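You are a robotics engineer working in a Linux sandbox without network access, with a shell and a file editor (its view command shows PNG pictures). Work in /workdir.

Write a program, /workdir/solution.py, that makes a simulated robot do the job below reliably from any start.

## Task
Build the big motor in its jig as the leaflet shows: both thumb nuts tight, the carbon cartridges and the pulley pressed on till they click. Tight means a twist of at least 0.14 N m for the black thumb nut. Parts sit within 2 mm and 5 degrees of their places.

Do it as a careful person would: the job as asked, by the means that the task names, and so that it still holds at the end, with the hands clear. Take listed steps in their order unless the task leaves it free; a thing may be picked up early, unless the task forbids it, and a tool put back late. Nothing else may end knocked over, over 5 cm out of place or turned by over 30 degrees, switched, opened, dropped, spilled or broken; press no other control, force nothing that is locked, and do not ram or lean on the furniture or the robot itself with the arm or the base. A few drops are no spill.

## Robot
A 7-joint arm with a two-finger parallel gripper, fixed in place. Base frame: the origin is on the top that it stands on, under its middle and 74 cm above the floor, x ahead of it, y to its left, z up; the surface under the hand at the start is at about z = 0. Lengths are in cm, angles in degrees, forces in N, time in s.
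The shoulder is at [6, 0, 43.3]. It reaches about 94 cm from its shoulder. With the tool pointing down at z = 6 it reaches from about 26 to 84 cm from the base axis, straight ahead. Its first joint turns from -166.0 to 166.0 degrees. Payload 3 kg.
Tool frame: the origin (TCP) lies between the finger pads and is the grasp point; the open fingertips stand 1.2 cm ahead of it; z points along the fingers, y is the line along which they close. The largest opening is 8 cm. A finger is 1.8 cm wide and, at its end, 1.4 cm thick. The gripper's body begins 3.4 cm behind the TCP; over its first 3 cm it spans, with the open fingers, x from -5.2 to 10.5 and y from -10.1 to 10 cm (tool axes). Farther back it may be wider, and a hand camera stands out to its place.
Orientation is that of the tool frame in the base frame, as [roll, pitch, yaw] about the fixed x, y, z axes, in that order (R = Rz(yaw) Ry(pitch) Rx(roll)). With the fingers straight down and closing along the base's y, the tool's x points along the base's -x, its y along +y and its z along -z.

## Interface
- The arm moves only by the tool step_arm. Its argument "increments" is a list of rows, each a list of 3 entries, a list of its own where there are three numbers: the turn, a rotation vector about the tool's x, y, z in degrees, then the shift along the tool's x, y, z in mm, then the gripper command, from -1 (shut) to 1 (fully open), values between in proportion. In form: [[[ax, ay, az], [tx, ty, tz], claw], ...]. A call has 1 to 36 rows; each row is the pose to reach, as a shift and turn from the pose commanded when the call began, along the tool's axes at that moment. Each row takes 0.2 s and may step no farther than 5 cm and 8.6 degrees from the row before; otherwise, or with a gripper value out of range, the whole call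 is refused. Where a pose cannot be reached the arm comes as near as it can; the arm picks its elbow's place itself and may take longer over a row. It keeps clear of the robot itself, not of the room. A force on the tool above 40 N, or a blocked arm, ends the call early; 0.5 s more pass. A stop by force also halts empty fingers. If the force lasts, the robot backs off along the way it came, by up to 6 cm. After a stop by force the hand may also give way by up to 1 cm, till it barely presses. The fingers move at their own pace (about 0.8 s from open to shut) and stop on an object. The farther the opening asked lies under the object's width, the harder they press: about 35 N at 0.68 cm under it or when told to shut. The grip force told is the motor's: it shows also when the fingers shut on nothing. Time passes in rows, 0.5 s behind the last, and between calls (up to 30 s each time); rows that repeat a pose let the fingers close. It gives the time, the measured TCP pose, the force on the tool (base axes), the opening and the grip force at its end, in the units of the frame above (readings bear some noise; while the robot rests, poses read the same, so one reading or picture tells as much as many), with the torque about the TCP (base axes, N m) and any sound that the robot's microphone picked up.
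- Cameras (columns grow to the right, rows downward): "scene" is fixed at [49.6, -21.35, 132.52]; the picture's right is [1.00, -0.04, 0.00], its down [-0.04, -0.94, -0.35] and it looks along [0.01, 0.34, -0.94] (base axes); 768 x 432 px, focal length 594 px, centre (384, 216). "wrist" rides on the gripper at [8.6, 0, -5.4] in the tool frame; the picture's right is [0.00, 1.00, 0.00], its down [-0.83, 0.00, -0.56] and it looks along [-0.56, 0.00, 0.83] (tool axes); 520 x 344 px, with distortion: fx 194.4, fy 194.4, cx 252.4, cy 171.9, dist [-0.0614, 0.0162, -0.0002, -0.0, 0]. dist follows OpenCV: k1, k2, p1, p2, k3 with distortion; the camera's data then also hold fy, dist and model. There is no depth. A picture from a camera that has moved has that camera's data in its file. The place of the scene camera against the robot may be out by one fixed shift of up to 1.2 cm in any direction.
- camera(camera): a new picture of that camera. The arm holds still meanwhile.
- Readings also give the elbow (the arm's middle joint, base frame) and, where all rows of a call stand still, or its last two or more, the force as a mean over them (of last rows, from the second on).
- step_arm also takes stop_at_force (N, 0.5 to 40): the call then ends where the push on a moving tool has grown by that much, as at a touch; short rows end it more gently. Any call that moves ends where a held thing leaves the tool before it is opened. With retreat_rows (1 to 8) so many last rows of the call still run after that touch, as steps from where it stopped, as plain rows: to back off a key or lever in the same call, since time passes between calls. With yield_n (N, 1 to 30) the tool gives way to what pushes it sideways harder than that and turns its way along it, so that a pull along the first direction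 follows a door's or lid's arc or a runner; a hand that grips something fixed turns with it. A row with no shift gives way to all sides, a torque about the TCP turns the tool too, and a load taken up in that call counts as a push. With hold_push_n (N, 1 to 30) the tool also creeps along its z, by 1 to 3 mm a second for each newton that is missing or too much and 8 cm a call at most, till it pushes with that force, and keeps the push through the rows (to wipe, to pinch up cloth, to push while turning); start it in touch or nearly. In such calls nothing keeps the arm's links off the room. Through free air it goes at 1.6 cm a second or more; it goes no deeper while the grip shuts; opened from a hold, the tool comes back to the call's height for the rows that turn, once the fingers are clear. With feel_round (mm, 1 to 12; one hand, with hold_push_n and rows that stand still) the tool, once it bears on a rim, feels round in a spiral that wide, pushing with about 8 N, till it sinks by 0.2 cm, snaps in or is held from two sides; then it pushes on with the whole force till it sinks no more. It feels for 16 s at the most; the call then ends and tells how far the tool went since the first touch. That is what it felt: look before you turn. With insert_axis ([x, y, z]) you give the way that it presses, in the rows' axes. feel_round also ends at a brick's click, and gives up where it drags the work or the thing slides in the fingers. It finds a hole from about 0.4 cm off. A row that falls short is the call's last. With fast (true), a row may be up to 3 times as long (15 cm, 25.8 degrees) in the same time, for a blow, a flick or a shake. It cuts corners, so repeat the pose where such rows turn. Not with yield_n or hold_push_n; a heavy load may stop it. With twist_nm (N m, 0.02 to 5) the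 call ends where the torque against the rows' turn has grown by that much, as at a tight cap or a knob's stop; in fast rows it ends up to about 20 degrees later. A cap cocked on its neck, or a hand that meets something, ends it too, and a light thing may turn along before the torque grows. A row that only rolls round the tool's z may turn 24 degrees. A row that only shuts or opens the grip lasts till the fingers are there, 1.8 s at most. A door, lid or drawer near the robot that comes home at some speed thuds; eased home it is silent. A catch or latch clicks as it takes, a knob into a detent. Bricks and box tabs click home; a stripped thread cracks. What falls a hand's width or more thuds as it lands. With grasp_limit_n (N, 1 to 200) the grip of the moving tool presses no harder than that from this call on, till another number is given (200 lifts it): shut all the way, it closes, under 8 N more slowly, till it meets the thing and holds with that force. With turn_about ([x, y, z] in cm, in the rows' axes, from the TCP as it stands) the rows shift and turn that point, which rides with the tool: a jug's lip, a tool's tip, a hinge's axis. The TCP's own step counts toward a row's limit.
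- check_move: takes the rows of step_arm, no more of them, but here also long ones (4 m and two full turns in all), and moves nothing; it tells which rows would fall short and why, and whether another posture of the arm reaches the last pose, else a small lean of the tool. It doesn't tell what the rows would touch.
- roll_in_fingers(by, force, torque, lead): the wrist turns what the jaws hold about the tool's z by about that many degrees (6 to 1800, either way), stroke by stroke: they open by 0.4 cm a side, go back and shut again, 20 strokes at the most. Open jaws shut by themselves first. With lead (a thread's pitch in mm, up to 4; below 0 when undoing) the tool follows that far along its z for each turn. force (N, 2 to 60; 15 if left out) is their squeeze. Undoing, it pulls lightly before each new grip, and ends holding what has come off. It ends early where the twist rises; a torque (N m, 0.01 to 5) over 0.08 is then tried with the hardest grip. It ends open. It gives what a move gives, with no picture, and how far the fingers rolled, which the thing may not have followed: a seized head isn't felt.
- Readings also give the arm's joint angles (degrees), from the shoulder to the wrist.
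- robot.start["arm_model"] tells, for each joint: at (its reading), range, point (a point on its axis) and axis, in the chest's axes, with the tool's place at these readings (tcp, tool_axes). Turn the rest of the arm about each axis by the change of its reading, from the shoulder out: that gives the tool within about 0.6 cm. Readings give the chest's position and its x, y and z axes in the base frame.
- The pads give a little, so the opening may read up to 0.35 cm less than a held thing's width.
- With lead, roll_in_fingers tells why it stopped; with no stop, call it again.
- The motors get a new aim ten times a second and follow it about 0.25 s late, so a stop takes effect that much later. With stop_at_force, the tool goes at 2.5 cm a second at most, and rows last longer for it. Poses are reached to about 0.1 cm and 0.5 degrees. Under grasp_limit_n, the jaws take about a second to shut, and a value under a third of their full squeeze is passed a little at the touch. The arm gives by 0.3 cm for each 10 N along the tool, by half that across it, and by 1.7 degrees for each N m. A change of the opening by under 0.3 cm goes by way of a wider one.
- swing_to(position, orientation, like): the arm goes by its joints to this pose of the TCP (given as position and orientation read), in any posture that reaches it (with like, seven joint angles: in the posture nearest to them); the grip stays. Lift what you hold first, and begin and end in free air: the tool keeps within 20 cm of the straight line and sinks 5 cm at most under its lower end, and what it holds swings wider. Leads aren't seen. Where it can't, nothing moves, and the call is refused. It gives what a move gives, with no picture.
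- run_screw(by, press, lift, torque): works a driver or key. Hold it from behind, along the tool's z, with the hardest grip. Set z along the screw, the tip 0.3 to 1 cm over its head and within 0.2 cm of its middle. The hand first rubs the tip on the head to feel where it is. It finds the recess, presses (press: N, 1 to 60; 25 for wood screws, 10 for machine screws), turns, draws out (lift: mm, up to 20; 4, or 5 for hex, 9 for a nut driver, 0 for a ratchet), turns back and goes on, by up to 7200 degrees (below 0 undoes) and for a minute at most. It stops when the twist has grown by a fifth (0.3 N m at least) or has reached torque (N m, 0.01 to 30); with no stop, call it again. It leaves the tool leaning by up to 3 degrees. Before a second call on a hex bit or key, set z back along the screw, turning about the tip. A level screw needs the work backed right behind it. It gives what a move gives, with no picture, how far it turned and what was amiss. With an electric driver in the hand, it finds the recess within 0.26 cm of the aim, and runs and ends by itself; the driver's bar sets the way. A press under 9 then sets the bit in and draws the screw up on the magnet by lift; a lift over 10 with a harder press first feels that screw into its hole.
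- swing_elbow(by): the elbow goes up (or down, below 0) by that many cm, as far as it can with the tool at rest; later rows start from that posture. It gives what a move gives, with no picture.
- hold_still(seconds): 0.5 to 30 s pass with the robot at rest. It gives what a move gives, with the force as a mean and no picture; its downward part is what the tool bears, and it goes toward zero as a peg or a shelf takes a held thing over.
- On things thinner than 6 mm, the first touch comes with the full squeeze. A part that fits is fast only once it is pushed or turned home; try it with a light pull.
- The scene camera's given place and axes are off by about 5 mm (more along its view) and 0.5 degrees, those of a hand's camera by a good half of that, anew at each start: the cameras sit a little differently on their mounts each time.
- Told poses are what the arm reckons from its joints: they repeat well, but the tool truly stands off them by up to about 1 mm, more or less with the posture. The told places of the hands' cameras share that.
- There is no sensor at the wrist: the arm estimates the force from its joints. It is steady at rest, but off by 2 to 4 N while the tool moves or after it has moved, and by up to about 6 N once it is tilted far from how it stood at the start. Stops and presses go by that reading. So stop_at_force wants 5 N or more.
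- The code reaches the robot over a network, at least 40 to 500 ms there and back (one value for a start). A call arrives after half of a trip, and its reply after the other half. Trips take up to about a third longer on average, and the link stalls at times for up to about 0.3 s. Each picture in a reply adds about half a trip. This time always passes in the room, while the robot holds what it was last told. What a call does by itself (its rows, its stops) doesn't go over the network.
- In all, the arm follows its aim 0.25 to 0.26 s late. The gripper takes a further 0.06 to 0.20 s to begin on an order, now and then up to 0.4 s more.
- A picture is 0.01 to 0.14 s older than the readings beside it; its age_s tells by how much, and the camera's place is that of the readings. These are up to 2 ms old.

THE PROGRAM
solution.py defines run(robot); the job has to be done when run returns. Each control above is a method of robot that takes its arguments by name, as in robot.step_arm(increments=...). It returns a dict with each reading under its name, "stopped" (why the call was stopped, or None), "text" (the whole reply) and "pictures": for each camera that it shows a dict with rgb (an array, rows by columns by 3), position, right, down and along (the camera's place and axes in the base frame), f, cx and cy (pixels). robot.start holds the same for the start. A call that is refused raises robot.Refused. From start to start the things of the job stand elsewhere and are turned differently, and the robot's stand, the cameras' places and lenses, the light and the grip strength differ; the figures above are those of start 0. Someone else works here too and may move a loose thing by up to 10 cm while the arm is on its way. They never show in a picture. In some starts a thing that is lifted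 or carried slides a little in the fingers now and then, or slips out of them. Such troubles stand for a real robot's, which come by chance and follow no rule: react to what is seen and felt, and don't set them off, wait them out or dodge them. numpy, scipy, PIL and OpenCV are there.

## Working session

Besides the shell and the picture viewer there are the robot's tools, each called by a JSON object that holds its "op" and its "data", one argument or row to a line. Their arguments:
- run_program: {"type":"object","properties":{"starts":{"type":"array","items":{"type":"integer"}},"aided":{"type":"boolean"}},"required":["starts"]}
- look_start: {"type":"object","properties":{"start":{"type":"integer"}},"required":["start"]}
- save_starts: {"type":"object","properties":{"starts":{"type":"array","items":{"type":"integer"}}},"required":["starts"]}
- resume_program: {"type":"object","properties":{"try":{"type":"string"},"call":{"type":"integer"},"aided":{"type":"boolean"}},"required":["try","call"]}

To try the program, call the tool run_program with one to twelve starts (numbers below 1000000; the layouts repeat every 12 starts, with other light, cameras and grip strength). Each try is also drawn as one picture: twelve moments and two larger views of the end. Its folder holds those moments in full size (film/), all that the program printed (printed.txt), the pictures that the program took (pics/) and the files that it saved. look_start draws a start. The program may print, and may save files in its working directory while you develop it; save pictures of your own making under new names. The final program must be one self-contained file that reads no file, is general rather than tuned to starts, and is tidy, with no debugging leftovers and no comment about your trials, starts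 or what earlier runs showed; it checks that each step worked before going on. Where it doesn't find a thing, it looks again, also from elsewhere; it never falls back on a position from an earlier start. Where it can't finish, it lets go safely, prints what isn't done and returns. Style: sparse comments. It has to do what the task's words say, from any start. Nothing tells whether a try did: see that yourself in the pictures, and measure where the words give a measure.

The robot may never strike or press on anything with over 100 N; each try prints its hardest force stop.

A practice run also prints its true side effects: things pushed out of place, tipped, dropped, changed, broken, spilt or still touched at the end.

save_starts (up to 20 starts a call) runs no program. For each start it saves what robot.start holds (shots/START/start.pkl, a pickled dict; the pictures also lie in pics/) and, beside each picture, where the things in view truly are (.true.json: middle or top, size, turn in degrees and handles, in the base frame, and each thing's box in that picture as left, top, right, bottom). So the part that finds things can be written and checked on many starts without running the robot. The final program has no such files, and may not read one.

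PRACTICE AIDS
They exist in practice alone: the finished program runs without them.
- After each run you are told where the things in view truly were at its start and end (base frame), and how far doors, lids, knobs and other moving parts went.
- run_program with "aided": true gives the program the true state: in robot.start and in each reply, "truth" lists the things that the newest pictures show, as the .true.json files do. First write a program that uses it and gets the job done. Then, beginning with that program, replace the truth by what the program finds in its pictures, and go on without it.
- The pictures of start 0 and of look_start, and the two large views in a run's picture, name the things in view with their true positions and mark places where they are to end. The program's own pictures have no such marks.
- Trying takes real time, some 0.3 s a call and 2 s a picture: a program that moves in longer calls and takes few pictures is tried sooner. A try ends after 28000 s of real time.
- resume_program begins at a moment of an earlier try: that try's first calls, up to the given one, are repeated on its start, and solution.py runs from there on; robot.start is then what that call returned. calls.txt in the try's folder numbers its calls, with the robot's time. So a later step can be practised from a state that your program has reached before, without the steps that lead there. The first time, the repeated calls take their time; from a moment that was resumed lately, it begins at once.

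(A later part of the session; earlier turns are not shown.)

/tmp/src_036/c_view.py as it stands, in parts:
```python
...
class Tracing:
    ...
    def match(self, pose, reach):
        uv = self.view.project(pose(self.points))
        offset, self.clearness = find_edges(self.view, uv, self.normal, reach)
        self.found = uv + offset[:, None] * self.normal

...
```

View /tmp/m.png

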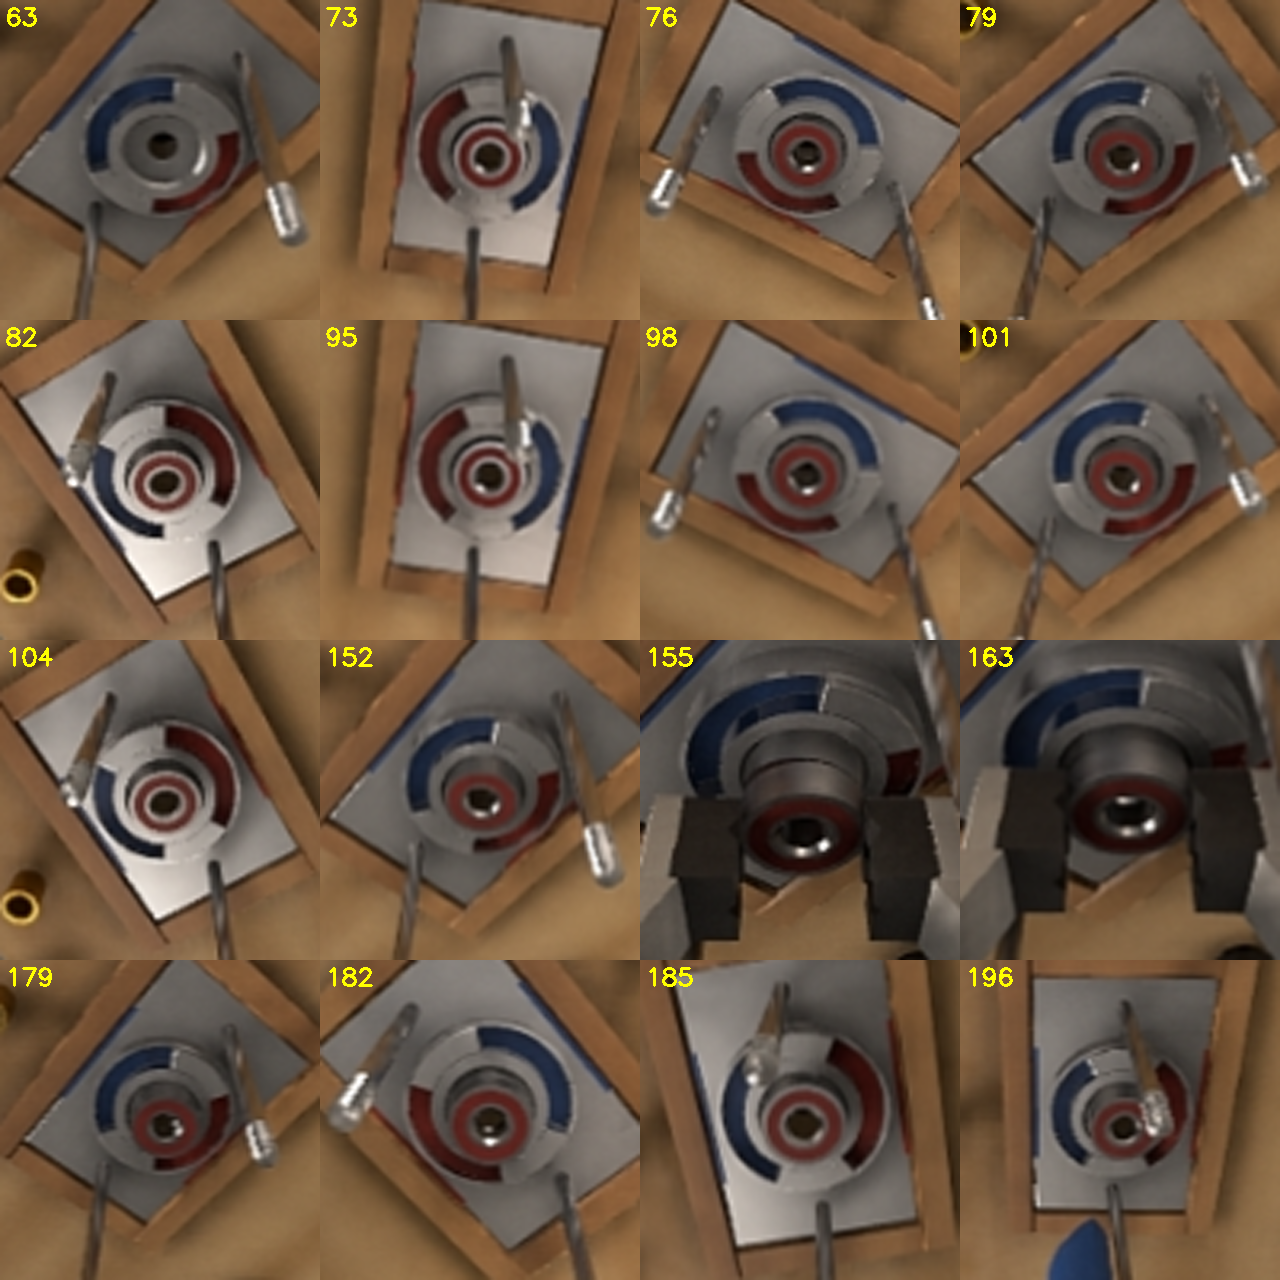

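```bash
cd /workdir && cat src/d_room.py src/g_plan.py
```

```text
# ---------------------------------------------------------------- what stands where

class Thing:
    def __init__(self, shape, pose, kind=None):
        self.shape, self.pose, self.kind = shape, pose, kind
        self.fitted, self.moves, self.misses, self.hits = False, 0, 0, np.zeros(0)

    @property
    def middle(self):
        return self.pose(self.shape.middle)

    @property
    def share(self):
        """How much of the part's edges the last fit found where they should be."""
        return self.hits.sum() / max(len(self.hits), 1)

    @property
    def doubtful(self):
        return self.misses > 1

    @property
    def shadowy(self):
        """The housing has no colour of its own, so without clear edges it may be a mere shadow."""
        return self.kind is HOUSING and self.share < .38


class Room:
    def __init__(self):
        self.jig, self.parts, self.fixed, self.held = None, [], [], None
        self.solids = [(STAND, Pose()), (PEDESTAL, Pose())]

    def set_jig(self, jig):
        self.jig = jig
        self.fixed = [Thing(BELL, jig)] + [Thing(shape, jig @ pose) for shape, pose in FIXTURES]
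        self.solids = self.solids[:2] + [(k, jig) for k in (LEAFLET, *RAGS)]

    def things(self, *without):
        return [k for k in self.fixed + self.parts if k is not self.held and k not in without]

    def loose(self, kind=None):
        return [k for k in self.parts if not k.fitted and k is not self.held and kind in (None, k.kind)]

    def add(self, new):
        shadows = [k for k in self.loose(new.kind) if k.shadowy and k.doubtful]
        self.parts = [k for k in self.parts if k not in shadows] + [new]

    def lacks(self, kind):
        return sum(k.kind is kind and not k.doubtful for k in self.parts) < KIT[kind]

    def suspects(self, kind):
        """Doubtful parts near the motor, which may really be up on it."""
        return [k for k in self.loose(kind) if k.doubtful and self.off_axis(k.middle) < 10]

    def off_axis(self, point):
        return norm((point - self.jig.p)[:2])

    def on_motor(self, thing):
        return MOTOR.distance(self.jig.local(thing.pose(thing.shape.cloud))).min() < 0

    def floor(self, P, margin=0.):
        """Height of the board or the table under these points."""
        if self.jig is None:
            return np.full(np.shape(P)[:-1], BOARD_TOP)
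        inside = BOARD.distance(self.jig.local(P) * (1, 1, 0)) < margin
        return self.jig.p[2] + BOARD_TOP * inside

    def gap(self, new, without=()):
        """How far a part would keep off the other things; below zero it reaches into one."""
        P = new.pose(new.shape.cloud)
        return min((k.shape.distance(k.pose.local(P)).min() for k in self.things(new, *without)
                    if norm(k.middle - new.middle) < k.shape.radius + new.shape.radius + 1), default=1.)

    def has_room_for(self, new):
        return self.gap(new) > -.3

    def supports(self, thing):
        """Whether the part touches the ground or some other thing."""
        P = thing.pose(thing.shape.hull)
        sunk, above = ((P[:, 2] - self.floor(P, margin)).min() for margin in (-.3, .3))
        return sunk > -.3 and (above < .25 or self.gap(thing) < .3)

    def raises(self, thing):
        """Whether the part rests on something other than the ground."""
        return bool(thing.pose(thing.shape.hull)[:, 2].min() > self.floor(thing.middle, 2) + .5)

    def before(self, thing):
        return lambda view: self.in_the_way(view.camera.p, thing.middle, thing.shape.radius, thing)

    def in_the_way(self, eye, point, radius, *without):
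        """The things that may hide something of a ball at this point."""
        ray, found = unit(eye - point), []
        for thing in self.things(*without):
            along = max(0., (thing.middle - point) @ ray)
            if norm(thing.middle - point - along * ray) < radius + thing.shape.radius:
                found.append(thing)
        return found


class Obstacles:
    """All that the hand could touch near a place, for quick tests."""
    RIMS = {k: k.rims(.7) for k in (BOARD, STAND, PEDESTAL, LEAFLET, *RAGS)}

    def __init__(self, room, near, reach=20., without=(), extra=()):
        self.room = room
        clouds = [k.pose(k.shape.cloud) for k in room.things(*without) + list(extra)]
        clouds += [pose(self.RIMS[solid]) for solid, pose in room.solids]
        edge = room.jig(self.RIMS[BOARD]) if room.jig else np.zeros((0, 3))
        self.cloud, self.edge = (P[np.linalg.norm((P - near)[:, :2], axis=1) < reach]
                                 for P in (np.vstack(clouds), edge))

    def ground(self, tool, width):
        """How far the hand keeps off the table and the board; its body needs a little more than the fingers."""
        tips, body, Q = tool(finger_corners(width)), tool(BODY_CORNERS), tool.local(self.edge)
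        tips, body = ((P[:, 2] - self.room.floor(P, .1)).min() for P in (tips, body))
        return min(tips, finger_distance(Q, width) - .1, body - .15, body_distance(Q) - .2)

    def gaps(self, tool, width, sweep=(Z * 0,)):
        """How far the fingers and the hand's body keep off, with the hand shifted by each of `sweep`."""
        sweep = np.array(sweep)[:, None]
        Q = tool.local(self.cloud - sweep).reshape(-1, 3)
        tips, body = finger_distance(Q, width), body_distance(Q)
        corners = (tool(np.vstack([finger_corners(width), BODY_CORNERS])) + sweep).reshape(-1, 3)
        return tips, min(body, *[solid.distance(pose.local(corners)).min() for solid, pose in self.room.solids])

    def room_for(self, shape, pose):
        Q = pose.local(self.cloud)
        return shape.distance(Q[np.linalg.norm(Q - shape.middle, axis=1) < shape.radius + 4]).min(initial=4.)


# ---------------------------------------------------------------- choosing grasps

class Grasp:
    """`pose` is the tool in the part's frame; `overlap` is the length of the line of contact."""

    def __init__(self, pose, hold, overlap, cost=0.):
        self.pose, self.hold, self.overlap = pose, hold, overlap
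        self.cost = cost + hold.cost + 3 * max(0., 1.1 - overlap) + .3 * (1.8 - min(overlap, 1.8))


@functools.cache
def grasps(kind):
    """Grips along each hold at every pitch: through the pad's middle, or biting only so far past the line."""
    found = []
    for hold in kind.holds:
        length, along, line = norm(hold.b - hold.a), unit(hold.b - hold.a), spaced(hold.a, hold.b, .04)
        depths = [k for k in (-.4, -.3, -.2, -.1, .05, .2, .35, .5, .7, 1., 1.4, 1.9, 2.5, 3.2)
                  if k <= length / 2 + .01]
        for closing, pitch in itertools.product([hold.closing, -hold.closing][:1 + bool(kind.turns)], range(0, 360, 6)):
            axis = rot(closing * pitch) @ -along
            R = np.column_stack([np.cross(closing, axis), closing, axis])
            across = unit(axis - (axis @ along) * along)
            full = .7 * (axis @ across) + .9 * abs(R[:, 0] @ across)
            for bite in [full] + [k for k in hold.bites if k < full and axis @ across > .5]:
                for s in depths + [length - k for k in depths] if bite == full else np.arange(-.4, length + .5, .3):
                    pose = Pose(hold.a + s * along - .5 * axis - (full - bite) * across, R)
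                    Q = pose.local(line)
                    overlap = length * np.mean((np.abs(Q[:, 0]) < .85) & (Q[:, 2] > -.55) & (Q[:, 2] < 1.2))
                    if overlap > (.27 if pitch % 180 == 0 else .45):
                        found.append(Grasp(pose, hold, overlap, 2 * (full - bite)))
    return found


class Stance:
    """A part's pose with the hand on it: how wide the fingers open and which way the hand comes and goes."""

    def __init__(self, pose, grasp, opening, way, cost):
        self.pose, self.grasp, self.opening, self.way, self.cost = pose, grasp, opening, way, cost

    @property
    def tool(self):
        return self.pose @ self.grasp.pose


class Site:
    """The ways in which the hand could be on a part that stands in one of these poses."""
    SWEEP = np.array([.5, 1.1, 1.8, 2.7, 3.8, 5., 6.5, 8.5])[:, None]

    def __init__(self, arm, thing, poses, lean=66., twists=(-105, 195), plays=(1., .6), upward=False):
        self.arm, self.thing, self.poses = arm, thing, poses
        self.lean, self.twists, self.plays, self.upward = lean, twists, plays, upward
        self.obstacles = Obstacles(arm.room, poses[0](thing.shape.middle), without=[thing])
        self.rated, self.culprits = {}, {}

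    def choices(self):
        """The grasps that aren't ruled out at once, with their bounds."""
        choices = grasps(self.thing.kind)
        bounds = self.bounds(choices)
        keep = np.flatnonzero(np.isfinite(bounds).any(1))
        return [choices[k] for k in keep], bounds[keep]

    def bounds(self, choices):
        """A quick lower bound on the cost of each grasp in each pose."""
        if len(choices) > 100:
            return np.vstack([self.bounds(choices[k:k + 100]) for k in range(0, len(choices), 100)])
        kinematics = self.arm.kinematics
        R = np.einsum("sij,gjk->gsik", [k.R for k in self.poses], [g.pose.R for g in choices])
        p = np.stack([k([g.pose.p for g in choices]) for k in self.poses], 1)
        lean, out = np.degrees(np.arccos(np.clip(-R[..., 2, 2], -1, 1))), p - kinematics.shoulder
        twist = wrap(np.degrees(np.arctan2(R[..., 1, 1], R[..., 0, 1])
                                - np.arctan2(out[..., 1], out[..., 0])) - 135) + 45
        slack = np.minimum(kinematics.slack(p, R[..., 2]), kinematics.slack(p + 4 * Z, R[..., 2]))
        fine = ((lean <= self.lean) & (np.abs(R[..., 2, 1]) < .45) & (slack > .1)
                & (twist > self.twists[0]) & (twist < self.twists[1]))
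        corners = p[fine][:, None] + np.einsum("nij,cj->nci", R[fine],
                                               np.vstack([finger_corners(2), BODY_CORNERS[:48]]))
        fine[fine] = (corners[..., 2] - self.arm.room.floor(corners, -1.5)).min(1) > .02
        cost = (lean / 25 + (lean / 30) ** 2 + 8 * R[..., 2, 1] ** 2 + ((twist - 45) / 170) ** 2
                + .4 * (1.5 - slack).clip(0))
        return np.where(fine, cost, np.inf)

    def ways(self, pose, tool):
        """The directions in which the part can leave, each with its cost."""
        ways = [(Z, 0.)]
        if not self.upward and tool.axis[2] > -.97:
            ways += [(-tool.axis, .3), (unit(unit(tool.axis * (-1, -1, 0)) + .1 * Z), 2.)]
        P = pose(self.thing.shape.hull)
        swept = [(P + (self.SWEEP * way)[:, None]).reshape(-1, 3) for way, _ in ways]
        return [k for k, P in zip(ways, swept) if STAND.distance(P).min() > .15]

    def blindness(self, pose, tool):
        """A cost for things that would hide a small part from the camera."""
        shape, cost = self.thing.shape, 0.
        cloud = self.obstacles.cloud - pose(shape.middle)
        for rise in (0, 3) if shape.radius < 2 else ():
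            ray = unit(tool(self.arm.lens.p) + Z * rise - pose(shape.middle))
            ahead = cloud[cloud @ ray > 1.5]
            cost += 1.5 * (1 - np.linalg.norm(np.cross(ahead, ray), axis=1).min(initial=1.))
        return cost

    def leverage(self, pose, tool):
        """A cost for a grip about which a push from below would swing the part."""
        return 2 * max(0., abs(np.cross(tool.R[:, 1], Z) @ (tool(Z * .5) - pose(self.thing.shape.middle))) - .8)

    def rate(self, pose, grasp, base):
        tool, best = pose @ grasp.pose, None
        own = grasp.pose.local(self.thing.shape.cloud)
        if self.obstacles.gaps(tool, grasp.hold.width)[0] < .07:
            return None
        base += self.blindness(pose, tool) + self.upward * self.leverage(pose, tool)
        for extra, play in enumerate(self.plays):
            opening = min(8., grasp.hold.width + play)
            ground = self.obstacles.ground(tool, opening)
            tips, body = self.obstacles.gaps(tool, opening)
            if ground < .02 or body < .2:
                return None
            if tips < .07:
                continue
            for way, toll in self.ways(pose, tool):
                Q = (own - (self.SWEEP * way @ tool.R)[:, None]).reshape(-1, 3)
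                swept = self.obstacles.gaps(tool, opening, self.SWEEP * way)
                near, bulk = min(tips, swept[0]), min(body, swept[1], body_distance(Q))
                cost = (base + .5 * extra + toll + 4 * max(0., .5 - near) + 2.5 * max(0., 1 - bulk)
                        + 4 * max(0., .25 - ground))
                if near > .07 and bulk > .2 and finger_distance(Q, opening) > .1 and (not best or cost < best.cost):
                    best = Stance(pose, grasp, opening, way, cost)
            if best and best.cost < base + .5:
                break
        return best

    def blame(self, tool, width):
        """Remember the points nearest to the hand, which are likely to be in the way of other grasps too."""
        Q = tool.local(self.obstacles.cloud)
        for distances in (finger_distances(Q, width), finger_distances(Q, width + self.plays[-1]), body_distances(Q)):
            if distances.min(initial=1) < .8:
                self.culprits[distances.argmin()] = [k.local(self.obstacles.cloud[distances.argmin()])
                                                     for k in self.poses]

    def raised(self, grasp, bounds):
        """The bounds, with what the remembered points add to them."""
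        rows = np.flatnonzero(np.isfinite(bounds))
        if not self.culprits or not len(rows):
            return bounds
        Q, bounds = grasp.pose.local(np.array(list(self.culprits.values()))[:, rows]), bounds.copy()
        shut, *tips = (finger_distances(Q, grasp.hold.width + play).min(0) for play in (0, *self.plays))
        tips, body = np.max(tips, 0), body_distances(Q).min(0)
        bounds[rows] += np.where((np.minimum(shut, tips) < .07) | (body < .2), np.inf,
                                 4 * (.5 - tips).clip(0) + 2.5 * (1 - body).clip(0))
        return bounds

    def best(self, grasp, bases, limit):
        best, bounds = None, self.raised(grasp, np.where(bases < limit, bases, np.inf))
        while bounds.min() < limit:
            k = bounds.argmin()
            if (grasp, k) not in self.rated:
                self.rated[grasp, k] = self.rate(self.poses[k], grasp, bases[k])
            stance, bound, bounds[k] = self.rated[grasp, k], bounds[k], np.inf
            if stance and stance.cost < limit and self.arm.kinematics.solve(stance.tool) is not None:
                best, limit = stance, stance.cost - .2
            if not stance or stance.cost > bound + .3:
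                self.blame(self.poses[k] @ grasp.pose, grasp.hold.width)
                bounds = self.raised(grasp, np.where(bounds < limit, bases, np.inf))
        return best

    def stance(self, grasp, limit=25.):
        return self.best(grasp, self.bounds([grasp])[0], limit)


def choose(here, there, limit=25., patience=1200):
    """The best grasp that works at both sites, as a pair of stances."""
    choices, first = here.choices
    if not choices:
        return None
    second, best = there.bounds(choices), None
    least, patience = np.array([g.cost for g in choices]) + first.min(1) + second.min(1), patience + len(here.rated)
    for k in np.argsort(least):
        if least[k] >= limit or len(here.rated) + len(there.rated) > patience:
            break
        grasp = choices[k]
        ending = there.raised(grasp, second[k]).min()
        if (grasp.cost + first[k].min() + ending >= limit
                or body_distance(grasp.pose.local(here.thing.shape.cloud)) < .2):
            continue
        begin = here.best(grasp, first[k], limit - grasp.cost - ending)
        end = begin and there.best(grasp, second[k], limit - grasp.cost - begin.cost)
        if end:
            best, limit = (begin, end), .85 * (grasp.cost + begin.cost + end.cost) - .2
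    return best


def upright_hand(arm, point, width, thing):
    """The hand pointing down at this point with room round it, turned as little from its present yaw as can be."""
    obstacles, yaw = Obstacles(arm.room, point, without=[thing]), heading(arm.aim.R[:, 1]) - 90

    def cost(turn):
        tool = Pose(point, pointing(yaw + turn))
        tips, body = obstacles.gaps(tool, width, np.vstack([Z * 0, Site.SWEEP * Z]))
        twist = arm.kinematics.polar(tool)[5]
        return abs(turn) / 90 + 20 * max(0., .2 - tips) + 10 * max(0., .4 - body) + .2 * max(0., abs(twist - 45) - 145)

    return Pose(point, pointing(yaw + min(range(-180, 180, 5), key=cost)))


def appeal(arm, thing, P):
    """How much room the part would have at these places, and how good they are with the arm's reach counted in."""
    cloud = thinned(Obstacles(arm.room, arm.room.jig.p, 60, [thing]).cloud, 1.)
    room = np.array([(np.hypot(*(cloud - p)[:, :2].T) - .3 * cloud[:, 2].clip(0, 12)).min()
                     for p in P]) - thing.shape.radius
    reach = np.abs(np.hypot(*(P - arm.kinematics.shoulder)[:, :2].T) - 48)
    return room, room.clip(None, 7) - .3 * (reach - 7).clip(0) - .03 * np.hypot(*(P - thing.middle)[:, :2].T)


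def free_spots(arm, thing, count=3):
    """Level places with room round them and in easy reach, the best first."""
    room, radius, spots = arm.room, thing.shape.radius, []
    P = room.jig(lifted(np.mgrid[-30:31:1.5, -18:19:1.5].reshape(2, -1).T, 0))
    P = P[room.floor(P, radius + 1.5) == room.floor(P, -radius - .7)]
    clear, merit = appeal(arm, thing, P)
    for p in P[np.argsort(-merit)][clear[np.argsort(-merit)] > 1]:
        if len(spots) < count and all(norm(p - k) > 8 for k in spots):
            spots.append(p)
    return spots


def fingertip_poses(arm, point, obstacles):
    """Poses in which the shut fingers come down on this point with the hand clear, the most upright first."""
    for pitch in (0, 20, -20, 40, -40):
        found = []
        for R in (pointing(yaw, pitch) for yaw in range(0, 360, 10)):
            tool = Pose(point - R @ (-.9 * np.sign(pitch), 0, 1.2), R)
            gap = min(*obstacles.gaps(tool, 0., np.vstack([Z * 0, Site.SWEEP * Z])), obstacles.ground(tool, 0.))
            if (gap > .25 and arm.kinematics.slack(tool.p, tool.axis) > 1
                    and abs(arm.kinematics.polar(tool)[5] - 45) < 150):
                found.append((gap, tool))
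        yield from (tool for _, tool in sorted(found, key=lambda k: -k[0])[:3])


def way_out(arm, thing):
    """A pose for the shut fingers on top of a part in a tight place, and the shift that draws it out; or None."""
    room, obstacles, cloud = arm.room, Obstacles(arm.room, thing.middle, without=[thing]), thing.pose(thing.shape.cloud)
    top = cloud[np.argmax(cloud[:, 2] - .5 * np.hypot(*(cloud - thing.middle)[:, :2].T))]
    least, level = min(obstacles.room_for(thing.shape, thing.pose), .25) - .15, room.floor(thing.middle)

    def free(shift):
        tips, body = obstacles.gaps(tool.moved(shift), 0.)
        return (obstacles.room_for(thing.shape, thing.pose.moved(shift)) > least and tips > .1 and body > .2
                and room.floor(cloud + shift, -.15).max() == level == room.floor(thing.middle + shift))

    for tool in fingertip_poses(arm, top, obstacles):
        shifts = [k for way in lifted(arc(1), 0)
                  for k in list(itertools.takewhile(free, way * np.arange(0, 6.1, .5)[:, None]))[4:]]
        if shifts:
            P = thing.middle + shifts
            ledge = BOARD.distance(room.jig.local(P) * (1, 1, 0)).clip(0, thing.shape.radius + 2)
            return tool, shifts[np.argmax(appeal(arm, thing, P)[1] + ledge)]
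    return None


def stages(arm, thing, rest):
    """Sites at which the part could be put down in this rest. A squat part may be let go a little askew."""
    kind, spots, play = thing.kind, free_spots(arm, thing), .2 * (rest[2, 2] < .9)
    for tilts in [(0,)] + [(k, -k) for k in kind.askew]:
        for spot in np.roll(spots, -(thing.moves // 2), 0):
            turns = [rot(Z * yaw) @ rot(Y * tilt) @ rest for tilt in tilts for yaw in range(0, 360, 15)]
            yield Site(arm, thing, [kind.resting(R, spot[:2], arm.room.floor(spot) + play) for R in turns],
                       plays=(1.2,))
```

```bash
cd /workdir && sed -n 95,430p src/e_find.py
```

```text
        self.open = ~self.hidden
        for thing in things:
            self.explain(thing)

    def explain(self, thing):
        if thing.pose not in self.outlines:
            self.outlines[thing.pose] = np.flatnonzero(dots(self.view, thing.pose(thing.shape.points), .28))
        self.open.flat[self.outlines[thing.pose]] = False

    def read(self, channels, uv):
        height, width = self.hidden.shape
        u, v = (np.clip(uv[..., k] + .5, 0, n - 1).astype(np.int32) for k, n in enumerate((width, height)))
        index = v * width + u
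        return self.layers.take(index + channels * (height * width)) * self.open.take(index)

    def marks(self, kind, poses):
        """Stencil points of a part in these poses, with their channels and weights and the pose each belongs to."""
        found = [stencil_for(kind, pose, self.view.camera.p) for pose in poses]
        P, T, channels, weights = (np.concatenate(k) for k in zip(*found))
        uv = self.view.project(P)
        along = self.view.project(P + .02 * T) - uv
        slant = np.round(np.arctan2(-along[:, 0], along[:, 1]) * SLANTS / np.pi).astype(int) % SLANTS
        channels = (channels + slant * (channels == EDGES)).astype(np.int32)
        return P, uv, channels, weights, np.cumsum([0] + [len(k[0]) for k in found[:-1]])

    def slide(self, kind, poses, shifts):
        """Evidence for each pose at each of the level shifts."""
        P, uv, channels, weights, firsts = self.marks(kind, poses)
        slopes = np.stack([self.view.project(P + k) - self.view.project(P - k) for k in (X, Y)]).reshape(2, -1) / 2
        spots = (shifts[:, :2].astype(np.float32) @ slopes.astype(np.float32)).reshape(len(shifts), -1, 2)
        return np.add.reduceat(self.read(channels, spots + uv.astype(np.float32)) * (weights / 100), firsts, 1)

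    def weigh(self, kind, pose):
        """The evidence for a part, the most that this view could give, and the most if nothing were hidden."""
        _, uv, channels, weights, _ = self.marks(kind, [pose])
        most = weights.clip(0)
        return np.array([self.read(channels, uv) @ weights / 100, self.read(SHOWN, uv) @ most / 100, most.sum()])


CROSS = cv2.getStructuringElement(cv2.MORPH_CROSS, (3, 3))
BOARD_RIMS = Convex(BOARD.corners.clip((-99, -99, 0))).rims(.2)


@functools.cache
def stencil(shape, azimuth, tilt, distance):
    """Points on the faces, on the edges and just outside a shape as seen from one side."""
    eye = shape.middle + distance * rot(Z * azimuth) @ rot(Y * tilt) @ Z
    facing = np.sum(shape.normals * unit(eye - shape.points), 1)
    faces = np.flatnonzero(facing > .15)
    area = shape.areas[faces] * facing[faces]
    faces = faces[np.searchsorted(np.cumsum(area), (np.arange(60) + .5) / 60 * area.sum())]
    faces = faces[~shape.hides(shape.points[faces] + .05 * shape.normals[faces], eye)]
    step = max(.2, shape.radius / 9)
    P, T = shape.edges(eye, step)
    ray = unit(P - eye)
    length = step * np.linalg.norm(np.cross(T, ray), axis=1)
    beside = np.stack([P + k * unit(np.cross(T, ray)) for k in (.4, -.4)])
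    behind = (beside + 2 * shape.radius * unit(beside - eye)).reshape(-1, 3)
    clear = ~shape.hides(behind, eye).reshape(2, -1)
    points = np.vstack([shape.points[faces], P, beside[clear]])
    tangents = np.vstack([np.tile(X, (len(faces), 1)), T, np.tile(X, (clear.sum(), 1))])
    channels = np.r_[[CHANNEL[k] for k in shape.materials[faces]], [EDGES] * len(P), [CLUTTER] * clear.sum()]
    weights = np.r_[[area.sum() / 60] * len(faces), length * np.where(clear.any(0), .45, .2),
                    -.2 * np.tile(length, (2, 1))[clear]]
    return points, tangents, channels.astype(int), weights.astype(np.float32)


def stencil_for(kind, pose, eye):
    x, y, z = pose.local(eye) - kind.shape.middle
    azimuth, tilt = math.degrees(math.atan2(y, x)), math.degrees(math.atan2(math.hypot(x, y), z))
    if kind.turns:
        key = 15 * round(azimuth / 15), 12 * round(tilt / 12)
    else:
        key, pose = (0, 6 * round(tilt / 6)), pose @ at(yaw=azimuth)
    points, tangents, channels, weights = stencil(kind.shape, *key, 12 if math.hypot(x, y, z) < 18 else 26)
    return pose(points), tangents @ pose.R.T, channels, weights


class Finder:
    """Explains a set of views by the parts that stand or lie about."""
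    TILE = 4.

    def __init__(self, room, views):
        self.room, self.clues = room, [Clues(view, room) for view in views]
        self.cover()

    def cover(self, *without):
        for k in self.clues:
            k.cover(self.room.things(*without))

    def focus(self, kind, thing=None):
        """For a part among other things: leave out of account only what resembles it or stands before it."""
        others = self.room.things(thing)
        P = np.vstack([k.pose(k.shape.points) for k in others])
        alike = np.isin(np.concatenate([k.shape.materials for k in others]),
                        [name for family in FAMILIES if family & set(kind.colours) for name in family])
        for k in self.clues:
            depth = norm(thing.middle - k.view.camera.p) - .3 * kind.shape.radius if thing else 0
            k.open = ~k.hidden & ~dots(k.view, P[alike | (np.linalg.norm(P - k.view.camera.p, axis=1) < depth)], .18)

    def single_out(self, thing):
        if self.room.raises(thing):
            self.focus(thing.kind, thing)
        else:
            self.cover(thing)

    def nearest(self, point, count=4):
        seeing = [k for k in self.clues if k.view.shows(point[None], -.5)[0] and norm(k.view.camera.p - point) < 48]
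        return sorted(seeing, key=lambda k: norm(k.view.camera.p - point))[:count]

    def judge(self, thing):
        """Notes the evidence for a thing, which share of the possible that is, and how much of it was in view."""
        evidence, possible, whole = sum((k.weigh(thing.kind, thing.pose) for k in self.nearest(thing.middle)),
                                        np.zeros(3))
        views = max(1, len(self.nearest(thing.middle)))
        thing.evidence, thing.quality = evidence / views, evidence / max(possible, .3 * whole, 1e-3)
        thing.seen = possible / max(whole, 1e-3) * views
        return thing

    def polish(self, thing, spread=(.5, .5, .04, .2, .2, 10), reaches=(3, 2, 1.5, 1.5)):
        views, others = [k.view for k in self.nearest(thing.middle)], self.room.before(thing)
        if views:
            thing.pose = refine(thing.shape, thing.pose, views, spread, others=others, reaches=reaches)
            thing.hits = agreement(thing.shape, thing.pose, views, others)
        return self.judge(thing)

    def freed(self, kind, pose):
        return self.polish(Thing(kind.shape, pose, kind), (.5, .5, .4, 10, 10, 10), (5, 3, 2, 1.5, 1.5))

    def pegged(self):
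        return [Thing(BEARING.shape, self.room.jig @ at(*xy, PEG_SHOULDER), BEARING) for xy in PEGS]

    def study(self, thing):
        """Settle from close views how a part rests: level on the ground, or else leaning or lying on something."""
        kind, dice, reach = thing.kind, np.random.default_rng(0), min(2., .5 + .7 * thing.shape.radius)
        poses = [k.pose for k in self.guesses(thing.middle * (1, 1, 0), kind, kind.rests, reach)]
        poses += [k.turned(Z * 180, k(kind.shape.middle)) for k in poses if abs(k.axis[2]) < .9 and not kind.reversible]
        poses += [k.pose for k in self.pegged() if kind is BEARING and norm(k.middle - thing.middle) < 1.5]
        if kind.lies(thing.pose) or not poses:
            poses.append(kind.resting(thing.pose.R, thing.middle[:2], self.room.floor(thing.middle, .3)))
        level = [self.polish(Thing(kind.shape, k, kind)) for k in poses]
        count, most = (max(3, *k) for k in ([len(k.hits) for k in level], [k.evidence for k in level]))

        @functools.cache
        def merit(k):
            clashes = self.room.gap(k, self.room.loose()) < -.4
            return np.sum(k.hits - .35) / count + .3 * k.evidence / most + .03 * (k.pose.axis[2] > .9) - .3 * clashes

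        def shaken(k, spread):
            return nudged(k.pose, dice.normal(size=6) * spread, kind.shape.middle)

        for k in [k for k in level if k.evidence > .7 * max(k.evidence for k in level) or k is max(level, key=merit)]:
            for turn in (-7, 7, -14, 14, 0, 0) if kind.turns or abs(k.pose.axis[2]) < .9 else (0, 0):
                pose = shaken(k, (.2, .2, 0, 0, 0, 0)).turned(Z * turn, k.middle)
                k = max(k, self.polish(Thing(kind.shape, pose, kind), reaches=(4, 3, 2, 1.5, 1.5)), key=merit)
            level.append(k)
        level = max(level, key=merit)
        if len(self.clues) < 2 and level.share > .45 and not (self.room.raises(thing) or self.room.on_motor(thing)):
            return level
        loose = [self.freed(kind, k.pose) for k in (level, thing)]
        if level.share < .56 and level.quality > .2 and len(self.clues) > 1:
            heights = level.middle[2] + np.arange(-.6, 1.3, .45)
            loose += self.scan(kind, level.middle, 1.2, .3, heights, 10)
            for _ in range(16):
                loose.append(self.freed(kind, shaken(max(loose, key=merit), np.repeat([.2, 9], 3))))
        best = max((k for k in loose if self.room.supports(k)), key=merit, default=level)
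        differs = (angle(best.pose.R[2], level.pose.R[2]) > max(4.5, 9 / kind.shape.radius)
                   or abs(best.middle[2] - level.middle[2]) > .4)
        note('  study', level.share, merit(level), best.share, merit(best), differs, len(loose))  #dev
        return best if differs and merit(best) > merit(level) + .08 else level

    def scan(self, kind, spot, reach, step, heights, count):
        """The likeliest few poses of a part near this spot, at these heights and turned in any way."""
        clues, found = self.nearest(spot), []
        shifts = lifted(np.mgrid[-reach:reach + .1:step, -reach:reach + .1:step].reshape(2, -1).T, 0)
        spins = range(0, 360 // kind.turns, 45) if kind.turns else [0]
        turns = [rot(Z * yaw) @ rot(Y * tilt) @ rot(Z * (spin - yaw))
                 for tilt in range(0, 91 if kind.reversible else 181, 30)
                 for yaw in np.arange(0, 360, 30 / max(np.sin(np.radians(tilt)), .05)) for spin in spins]
        for height, R in itertools.product(heights if clues else [], turns):
            pose = Pose((*spot[:2], height) - R @ kind.shape.middle, R)
            evidence = sum(k.slide(kind, [pose], shifts) for k in clues)
            found.append((evidence.max(), pose.moved(shifts[evidence.argmax()])))
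        return [self.freed(kind, pose) for _, pose in sorted(found, key=lambda k: -k[0])[:count]]

    def hunt(self, kind, spot):
        """The part that best explains the views near this spot, wherever it is caught, or None."""
        self.focus(kind)
        top = max(k.pose(k.shape.hull)[:, 2].max() for k in self.room.things()) + 1
        things = self.scan(kind, spot, 4., .4, np.arange(BOARD_TOP + .5, top, .8), 25)
        note(*[x for k in sorted(things, key=lambda k: -k.evidence * k.share)[:4] for x in ('\n   cand', k.middle, angle(k.pose.axis, Z), k.evidence, k.quality, k.share, len(k.hits), self.room.has_room_for(k))])  #dev
        things = [k for k in things if k.hits.sum() > .4 * len(k.hits) + 5 and k.quality > .25
                  and self.room.has_room_for(k) and self.room.supports(k)]
        return max(things, key=lambda k: k.evidence * k.share, default=None)

    def spots(self):
        """Middles of the tiles in which something unexplained shows."""
        low, high = WORKSPACE.corners.min(0), WORKSPACE.corners.max(0)
        grid = np.mgrid[low[0]:high[0]:.4, low[1]:high[1]:.4].reshape(2, -1).T
        P = self.room.jig(lifted(grid, 0))
        P[:, 2], busy = self.room.floor(P), np.zeros(len(P), bool)
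        for height in (.6, 2.2, 5.):
            clutter, shown = np.zeros((2, len(P)))
            for k in self.clues:
                near = np.linalg.norm(P - k.view.camera.p, axis=1) < 42
                near &= k.view.camera.local(P)[:, 2] > 6
                uv = k.view.project(P[near] + Z * height)
                clutter[near] += k.read(CLUTTER, uv)
                shown[near] += k.read(SHOWN, uv)
            busy |= (shown >= 100 * min(2, len(self.clues))) & (clutter > .72 * shown)
        tiles, counts = np.unique(np.round(grid[busy] / self.TILE), axis=0, return_counts=True)
        return list(self.room.jig(lifted(tiles[counts > 1] * self.TILE, 0)))

    def guesses(self, spot, kind, rests, reach=TILE / 2 + .7):
        """The likeliest place of a part near this spot, for each way that it may rest."""
        clues = self.nearest(spot + Z * (self.room.floor(spot) + 1), 3)
        step = .25 if kind.shape.radius < 2 else .35
        shifts = lifted(np.mgrid[-reach:reach + .01:step, -reach:reach + .01:step].reshape(2, -1).T, 0)
        floors, found = self.room.floor(spot + shifts, .3), []
        for rest, floor in itertools.product(rests if clues else [], np.unique(floors)):
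            span = 360 // kind.turns if kind.turns and abs(rest[2, 2]) > .99 else 360 * (abs(rest[2, 2]) < .99)
            yaws = np.arange(0, span or 1, 15 if kind.shape.radius < 3 else 9)
            poses = [kind.resting(rot(Z * yaw) @ rest, spot[:2], floor) for yaw in yaws]
            level = shifts[floors == floor]
            evidence = np.hstack([sum(k.slide(kind, poses[n:n + 8], level) for k in clues)
                                  for n in range(0, len(poses), 8)])
            best = np.unravel_index(evidence.argmax(), evidence.shape)
            found.append(self.judge(Thing(kind.shape, poses[best[1]].moved(level[best[0]]), kind)))
        return found

    def likely(self, spot, kind):
        """Whether enough of a main colour of the part shows near this spot."""
        reach = self.TILE / 2 + kind.shape.radius / 2
        P = spot + lifted(np.mgrid[-reach:reach:.3, -reach:reach:.3].reshape(2, -1).T, self.room.floor(spot) + 1)
        areas = [(k.read(CHANNEL[colour], k.view.project(P)) > 30).sum() * .09
                 for k in self.nearest(P.mean(0), 3) for colour in kind.colours]
        return max(areas, default=0) > .25 * kind.shape.radius

    def accept(self, guesses, least):
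        """Take the guesses that explain most, one by one, as long as each still adds something."""
        room, taken, polished = self.room, [], set()
        guesses = [k for k in guesses if k.quality > least - .15]
        while guesses:
            best = max(guesses, key=lambda k: k.evidence * (.3 if k in polished and k.shadowy else 1))
            if best not in polished:
                polished.add(self.polish(best))
                continue
            guesses.remove(best)
            if (best.quality > least and best.seen > .8 and room.lacks(best.kind) and room.has_room_for(best)
                    and not (best.shadowy and room.loose(best.kind))):
                best.misses = 2 * best.shadowy
                taken.append(best)
                room.add(best)
                for k in self.clues:
                    k.explain(best)
                guesses = [self.judge(k) if norm(k.middle - best.middle) < 15 else k for k in guesses]
                guesses = [k for k in guesses if k.quality > least - .15 and room.lacks(k.kind)]
        return taken

    def search(self):
        taken = self.accept([self.judge(k) for k in self.pegged()], .3)
        for lying, least in ((False, .5), (True, .22)):
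            taken += self.accept([guess for spot in self.spots() for kind in KIT
                                  if self.room.lacks(kind) and self.likely(spot, kind)
                                  for guess in self.guesses(spot, kind, [k for k in kind.rests
                                                                         if lying or abs(k[2, 2]) > .99])], least)
        return taken


class Colouring:
    """Tells a part from its background by the colours that one view shows on it and round it."""

    def __init__(self, view, thing, others):
        self.view, self.shape, self.others, radius = view, thing.shape, others, thing.shape.radius
        P, areas = self.faces(thing.pose)
        plane = turn_onto(Z, view.camera.p - thing.middle)
        around = thing.middle + lifted(np.mgrid[-1:1:32j, -1:1:32j].reshape(2, -1).T * (radius + 1.2), 0) @ plane.T
        around = around[view.shows(around, .1)]
        near, on = (sample(dots(view, thing.pose(self.shape.points), k).astype(np.float32), view.project(around))
                    for k in (1.5, .3))
        self.area = areas.sum() + .5
        self.samples = [(self.colours(P), areas / self.area),
                        (self.colours(around), (near - on) / (np.sum(near - on) + 1))]

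    def colours(self, P):
        tint, level = tints(sample(self.view.smooth, self.view.project(P)) + 10)
        return np.column_stack([tint / .06, level / .25])

    def faces(self, pose):
        """The surface points that the view shows, and how large each looks."""
        eye, shape = self.view.camera.p, self.shape
        P, ray = pose(shape.points), pose.local(eye) - shape.points
        areas = (shape.areas * np.sum(shape.normals * unit(ray), 1)
                 * (norm(pose.local(eye) - shape.middle) ** 2 / (ray ** 2).sum(1)))
        keep = (areas > 0) & self.view.shows(P, .05)
        keep[keep] = ~shape.hides(shape.points[keep] + .05 * shape.normals[keep], pose.local(eye))
        for other in self.others:
            keep[keep] = ~other.shape.hides(other.pose.local(P[keep]), other.pose.local(eye), .02)
        return P[keep], areas[keep]

    def match(self, pose):
        """From -1 to 1, how well the part in this pose covers its own colours and no others."""
        P, areas = self.faces(pose)
        own, other = (np.exp(-.5 * cdist(self.colours(P), k, "sqeuclidean")) @ w for k, w in self.samples)
        return areas @ ((own - other) / (own + other + 1e-3)) / self.area


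def find_jig(views):
    """The jig's rough pose and the tint of its board, or None."""
    size, centre = 161, np.array([50., 0.])
    P = lifted(np.mgrid[:size, :size][::-1].reshape(2, -1).T - size // 2 + centre, BOARD_TOP)
    seen = [(k.shows(P), tints(sample(k.smooth, k.project(P)))[0]) for k in views]
    votes = sum(shown * (2 * likeness(tint, *WOOD_TINTS, .11) - 1) for shown, tint in seen)
    wood = np.clip(votes, -1, 1).reshape(size, size).astype(np.float32)
    found = []
    for yaw in range(0, 180, 2):
        warp = cv2.getRotationMatrix2D((size // 2, size // 2), yaw, 1)
        upright = cv2.warpAffine(wood, warp, (size, size))
        inner, outer = (cv2.boxFilter(upright, -1, k, normalize=False) for k in ((73, 33), (81, 41)))
        _, score, _, spot = cv2.minMaxLoc(2 * inner - outer)
        found.append((score, yaw, cv2.invertAffineTransform(warp) @ (*spot, 1) - size // 2 + centre))
    score, yaw, middle = max(found, key=lambda k: k[0])
    if score < .4 * 72 * 32:
        return None
    shape = Group([(PLANK, Pose()), (BELL, Pose())] + FIXTURES, BOARD.corners.mean(0))
    jigs = [refine(shape, at(*middle, 0, k) @ at(*-shape.middle[:2]), views, [2, 2, .05, .05, .05, 3],
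                   reaches=(6, 5, 4, 3, 2, 2)) for k in (yaw, yaw + 180)]
    jig = max(jigs, key=lambda k: agreement(shape, k, views).mean())
    on_board = BOARD.distance(jig.local(P) * (1, 1, 0)) < -.9
    return at(*jig.p[:2], 0, jig.yaw), np.median(np.vstack([tint[shown & on_board] for shown, tint in seen]), 0)
```

```bash
cd /workdir && cut -c1-200 dev/tail.py | head -120
```

```text
import ctypes, pickle, time, traceback, resource
NAMES = {'ball bearing': BEARING, 'blue pole piece': BLUE_POLE, 'red pole piece': RED_POLE, 'armature': ARMATURE, 'brass spacer': SPACER,
         'steel motor housing': HOUSING, 'motor end plate': PLATE, 'black thumb nut': NUT, 'carbon cartridge': CARTRIDGE,
         'white impeller': IMPELLER, 'brass pulley': PULLEY}
KINDS = {k.name: k for k in KIT}
class D:
    shots, calls, step, aided, truth = 0, 0, 'jig', False, []
def fmt(k):
    if isinstance(k, np.ndarray): return '[' + ' '.join(f'{x:.2f}' for x in k.flat) + ']'
    return f'{k:.2f}' if isinstance(k, (float, np.floating)) else str(k)
def note(*a):
    with open('log.txt', 'a') as f: print(*map(fmt, a), f'#{D.shots - 1}', file=f)
def record(*a):
    with open('rec.pkl', 'ab') as f: pickle.dump(a, f)
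def fitted(kind, pose): record('fit', D.shots - 1, kind.name, pose.p, pose.R)
def anchored(jig, arm): record('jig', D.shots - 1, jig.p, jig.R)
def tail(rep):
    return ' | '.join(k for k in rep['text'].split('\n') if not k.startswith(('t:', 'position', 'orientation', 'wrist_force', 'mean force', 'ft_torque', 'grip', 'joint', 'elbow', 'chest', 'truth')))[:
def truth_of(arm, thing):
    us = [u for u in D.truth if NAMES.get(u['name']) is thing.kind]
    if us:
        u = min(us, key=lambda u: norm(u['centre'] - thing.middle))
        note('  TRUE', (u['centre'] - thing.middle) @ arm.room.jig.R, u['yaw'], u['tilt'])
def quality_of(room, thing, view):
    F = Finder(room, [view]); F.focus(thing.kind, thing); F.judge(thing); return np.array([thing.quality, thing.seen])
def state(arm):
    room = arm.room
    return dict(jig=room.jig and (room.jig.p, room.jig.R), wood=getattr(room, 'wood', None), aim=(arm.aim.p, arm.aim.R),
                opening=arm.opening, squeeze=arm.squeeze, lens=(arm.lens.p, arm.lens.R), clicks=arm.clicks,
                parts=[(t.kind.name, t.pose.p, t.pose.R, t.fitted, t.moves, t.misses) for t in room.parts],
                held=room.parts.index(room.held) if room.held in room.parts else None, in_hand=arm.in_hand and (arm.in_hand.p, arm.in_hand.R))
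def restore(room, s):
    room.set_jig(Pose(*s['jig'])); room.wood = s['wood']; room.parts = []
    for n, p, R, f, mv, ms in s['parts']:
        t = Thing(KINDS[n].shape, Pose(p, R), KINDS[n]); t.fitted, t.moves, t.misses = f, mv, ms; room.parts.append(t)
    room.held = None if s['held'] is None else room.parts[s['held']]
def mark(b, step):
    D.step = step.name
    pickle.dump(dict(state(b.arm), step=STEPS.index(step), leads=b.lookout.leads, calls=D.calls), open(f'state{D.calls}.pkl', 'wb'))
    note('STEP', STEPS.index(step), step.name, 'call', D.calls, 't', b.arm.reply['t'], 'cpu', time.process_time(), 'MB', resource.getrusage(0).ru_maxrss // 1024, np.round(b.arm.reply['joint angles']).
_look = Arm.look
def look(self):
    v = _look(self); c = v.camera
    D.shots += 1
    if D.aided: D.truth = self.robot.hold_still(seconds=.5).get('truth', [])
    record('shot', D.shots - 1, dict(rgb=v.rgb.astype(np.uint8), position=c.p, right=c.R[:, 0], down=c.R[:, 1], along=c.R[:, 2], f=v.focal[0], fy=v.focal[1],
           cx=v.centre[0] + .5, cy=v.centre[1] + .5, dist=v.dist, p=v.tool.p, R=v.tool.R, w=v.width, tag=D.step, state=state(self), truth=D.truth, t=self.reply['t']))
    return v
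Arm.look = look
class Count:
    def __init__(s, r):
        s.r, s.start, s.Refused = r, r.start, r.Refused
        if 'wrist' not in r.start['pictures']: s.start = pickle.load(open('/workdir/shots/2/start.pkl', 'rb'))
    def __getattr__(s, k):
        def f(**kw):
            D.calls += 1; ctypes.CDLL(None).malloc_trim(0)
            try: r = getattr(s.r, k)(**kw)
            except s.Refused as e:
                note('   REFUSED', k, str(e)[:400]); raise
            with open('moves.txt', 'a') as f:
                print(D.calls, k, len(kw.get('increments', [])), {a: b for a, b in kw.items() if a not in ('increments', 'grasp_limit_n')}, r.get('t'), r.get('position'), r.get('orientation'), r.get('
            if r.get('heard'): note('   HEARD', r.get('heard'), r['t'])
            if r.get('stopped') and 'as much as was asked' not in r['text']: note('   STOPPED', tail(r))
            return r
        return f
SHAKEN = False
AUDIT = False
def audit_wanted(b, step):
    import os
    if not AUDIT or step.kind is not HOUSING or getattr(D, 'audited', False): return False
    D.audited = True
    n = int(os.getcwd().split('start')[-1].split('/')[0]) if 'start' in os.getcwd() else 1
    if n % 4 == 0:
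        real, kind = b.lookout.confirms, POLES[n // 4 % 2]
        def doubt(thing):
            ok = real(thing)
            if thing.kind is kind: del b.lookout.confirms; return False
            return ok
        b.lookout.confirms = doubt
    return True
RESUME = None
LAST = 99
_run = run
def run(robot):
    D.aided = 'truth' in robot.start
    robot = Count(robot)
    try:
        if RESUME:
            s = pickle.load(open(RESUME, 'rb')); D.calls = s['calls']
            def found(self): return []
            def init(b, robot, _init=Builder.__init__):
                _init(b, robot); a = b.arm; restore(b.room, s); a.read(robot.hold_still(seconds=.5))
                a.aim, a.opening, a.squeeze, a.lens = Pose(*s['aim']), s['opening'], s['squeeze'], Pose(*s['lens'])
                b.lookout.leads, b.lookout.find_jig = s['leads'], lambda: []
                def once(views=(),**k): del b.lookout.survey
                b.lookout.survey = once
                used = []
                for k in STEPS[:s['step']]:
                    c = [t for t in b.room.parts if t.fitted and t.kind is k.kind]
                    b.done[k] = min(c, key=lambda t: norm(t.pose.p - (b.room.jig @ k.place).p)) if hasattr(k, 'place') else c[0]
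            Builder.__init__ = init
        del STEPS[LAST + 1:]
        _run(robot)
    except BaseException:
        traceback.print_exc(); note('CRASH', traceback.format_exc()[-900:])
    note('END call', D.calls, 'cpu', time.process_time(), 'MB', resource.getrusage(0).ru_maxrss // 1024)
```

```bash
cd /workdir && python3 - <<'E'
import glob,re,collections,numpy as np
P=collections.defaultdict(list); Dn=collections.defaultdict(list)
for f in glob.glob('runs/0[23][3567]_start*/log.txt'):
    step=None
    for l in open(f):
        m=re.match(r'STEP \d+ (.*) call',l)
        if m: step=m.group(1)
        m=re.match(r'\s+press \[(\S+) (\S+) (\S+)\]',l)
        if m: P[step].append(float(m.group(3)))
        m=re.match(r'\s+down\? (\S+)',l)
        if m: Dn[step].append(float(m.group(1)))
for k,v in P.items(): print('press',k,len(v),np.round(np.percentile(v,[0,10,50,90,100]),2))
for k,v in Dn.items(): print('down',k,len(v),np.round(np.percentile(v,[0,10,50,90,97,100]),2))
E
sed -n 1,60p src/c_view.py
```

```text
press lower bearing 69 [-0.05 -0.03  0.03  0.11  0.39]
press upper bearing 62 [-0.06 -0.02  0.03  0.09  0.25]
down lower bearing 69 [-0.01  0.04  0.07  0.11  0.15  0.16]
down blue pole piece 107 [-0.02  0.04  0.09  1.1   1.15  1.2 ]
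down red pole piece 112 [0.01 0.03 0.09 0.38 0.65 1.05]
down armature 73 [-0.02  0.01  0.06  0.11  0.12  0.15]
down spacer 73 [-0.23 -0.08 -0.04  0.02  0.07  0.17]
down housing 69 [-0.14 -0.08 -0.01  0.05  0.07  0.16]
down end plate 108 [-0.29  0.03  0.1   1.01  1.03  1.75]
down upper bearing 66 [-0.05  0.04  0.08  0.14  2.47  2.5 ]
down first thumb nut 62 [-0.03  0.01  0.05  0.1   0.11  0.13]
down second thumb nut 62 [-0.02  0.    0.04  0.08  0.1   0.12]
down first carbon cartridge 72 [-0.28  0.    0.45  0.81  0.9   0.99]
down second carbon cartridge 62 [0.36 0.42 0.48 0.58 0.61 0.64]
down impeller 63 [-0.22 -0.09 -0.02  0.05  0.09  2.72]
down pulley 61 [-0.06  0.    0.04  0.08  0.09  0.11]


# ---------------------------------------------------------------- pictures and model fitting

class View:
    """A wrist picture. `tool` and `width` tell where the hand was, `lens` how the camera sits on it."""

    def __init__(self, picture, tool, width, lens):
        self.tool, self.width, self.lens = tool, width, lens
        self.focal = np.array([picture["f"], picture.get("fy", picture["f"])])
        self.centre = np.array([picture["cx"], picture["cy"]]) - .5
        self.dist = np.array(picture.get("dist", np.zeros(5)), float)
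        self.rgb = picture["rgb"]
        self.smooth = cv2.GaussianBlur(self.rgb.astype(np.float32), (0, 0), .6)
        self.size = np.array(self.rgb.shape[1::-1])

    @property
    def camera(self):
        return self.tool @ self.lens

    def project(self, P, camera=None):
        Q = (camera or self.camera).local(P)
        x, y = Q[..., 0] / np.maximum(Q[..., 2], .1), Q[..., 1] / np.maximum(Q[..., 2], .1)
        k1, k2, p1, p2, k3 = self.dist
        r2 = np.minimum(x * x + y * y, 4)
        gain = 1 + r2 * (k1 + r2 * (k2 + r2 * k3))
        return np.stack([x * gain + 2 * p1 * x * y + p2 * (r2 + 2 * x * x),
                         y * gain + 2 * p2 * x * y + p1 * (r2 + 2 * y * y)], -1) * self.focal + self.centre

    def rays(self, every):
        """The line of sight of every so many pixels."""
        uv = np.mgrid[:self.size[1]:every, :self.size[0]:every][::-1].reshape(2, -1).T + (every - 1) / 2
        flat = cv2.undistortPoints(((uv - self.centre) / self.focal)[:, None], np.eye(3), self.dist)[:, 0]
        return unit(lifted(flat, 1)) @ self.camera.R.T

    def spread(self, flags, every):
        """Flags for the rays as a picture."""
        flags = flags.reshape(-(-self.size[::-1] // every))
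        return flags.repeat(every, 0).repeat(every, 1)[:self.size[1], :self.size[0]]

    def scale(self, point):
        return self.focal[0] / norm(self.camera.p - point)

    def shows(self, P, margin=.25, border=4):
        uv = self.project(P)
        seen = ((uv > border) & (uv < self.size - 1 - border)).all(1) & (self.camera.local(P)[:, 2] > 1)
        Q, eye = self.tool.local(P), self.tool.local(self.camera.p)
        seen &= ~PALM.hides(Q, eye, .3)
        for side in (1, -1):
            shift = Y * self.width / 2
            for piece in FINGER:
                seen &= ~piece.hides(Q * (1, side, 1) - shift, eye * (1, side, 1) - shift, margin)
        return seen


def sample(image, uv):
    flat = np.asarray(uv, np.float32).reshape(-1, 2)
    padded = np.vstack([flat, np.zeros((-len(flat) % 1024, 2), np.float32)]).reshape(-1, 1024, 2)
    if not len(flat):
        return np.zeros(uv.shape[:-1] + image.shape[2:], np.float32)
```

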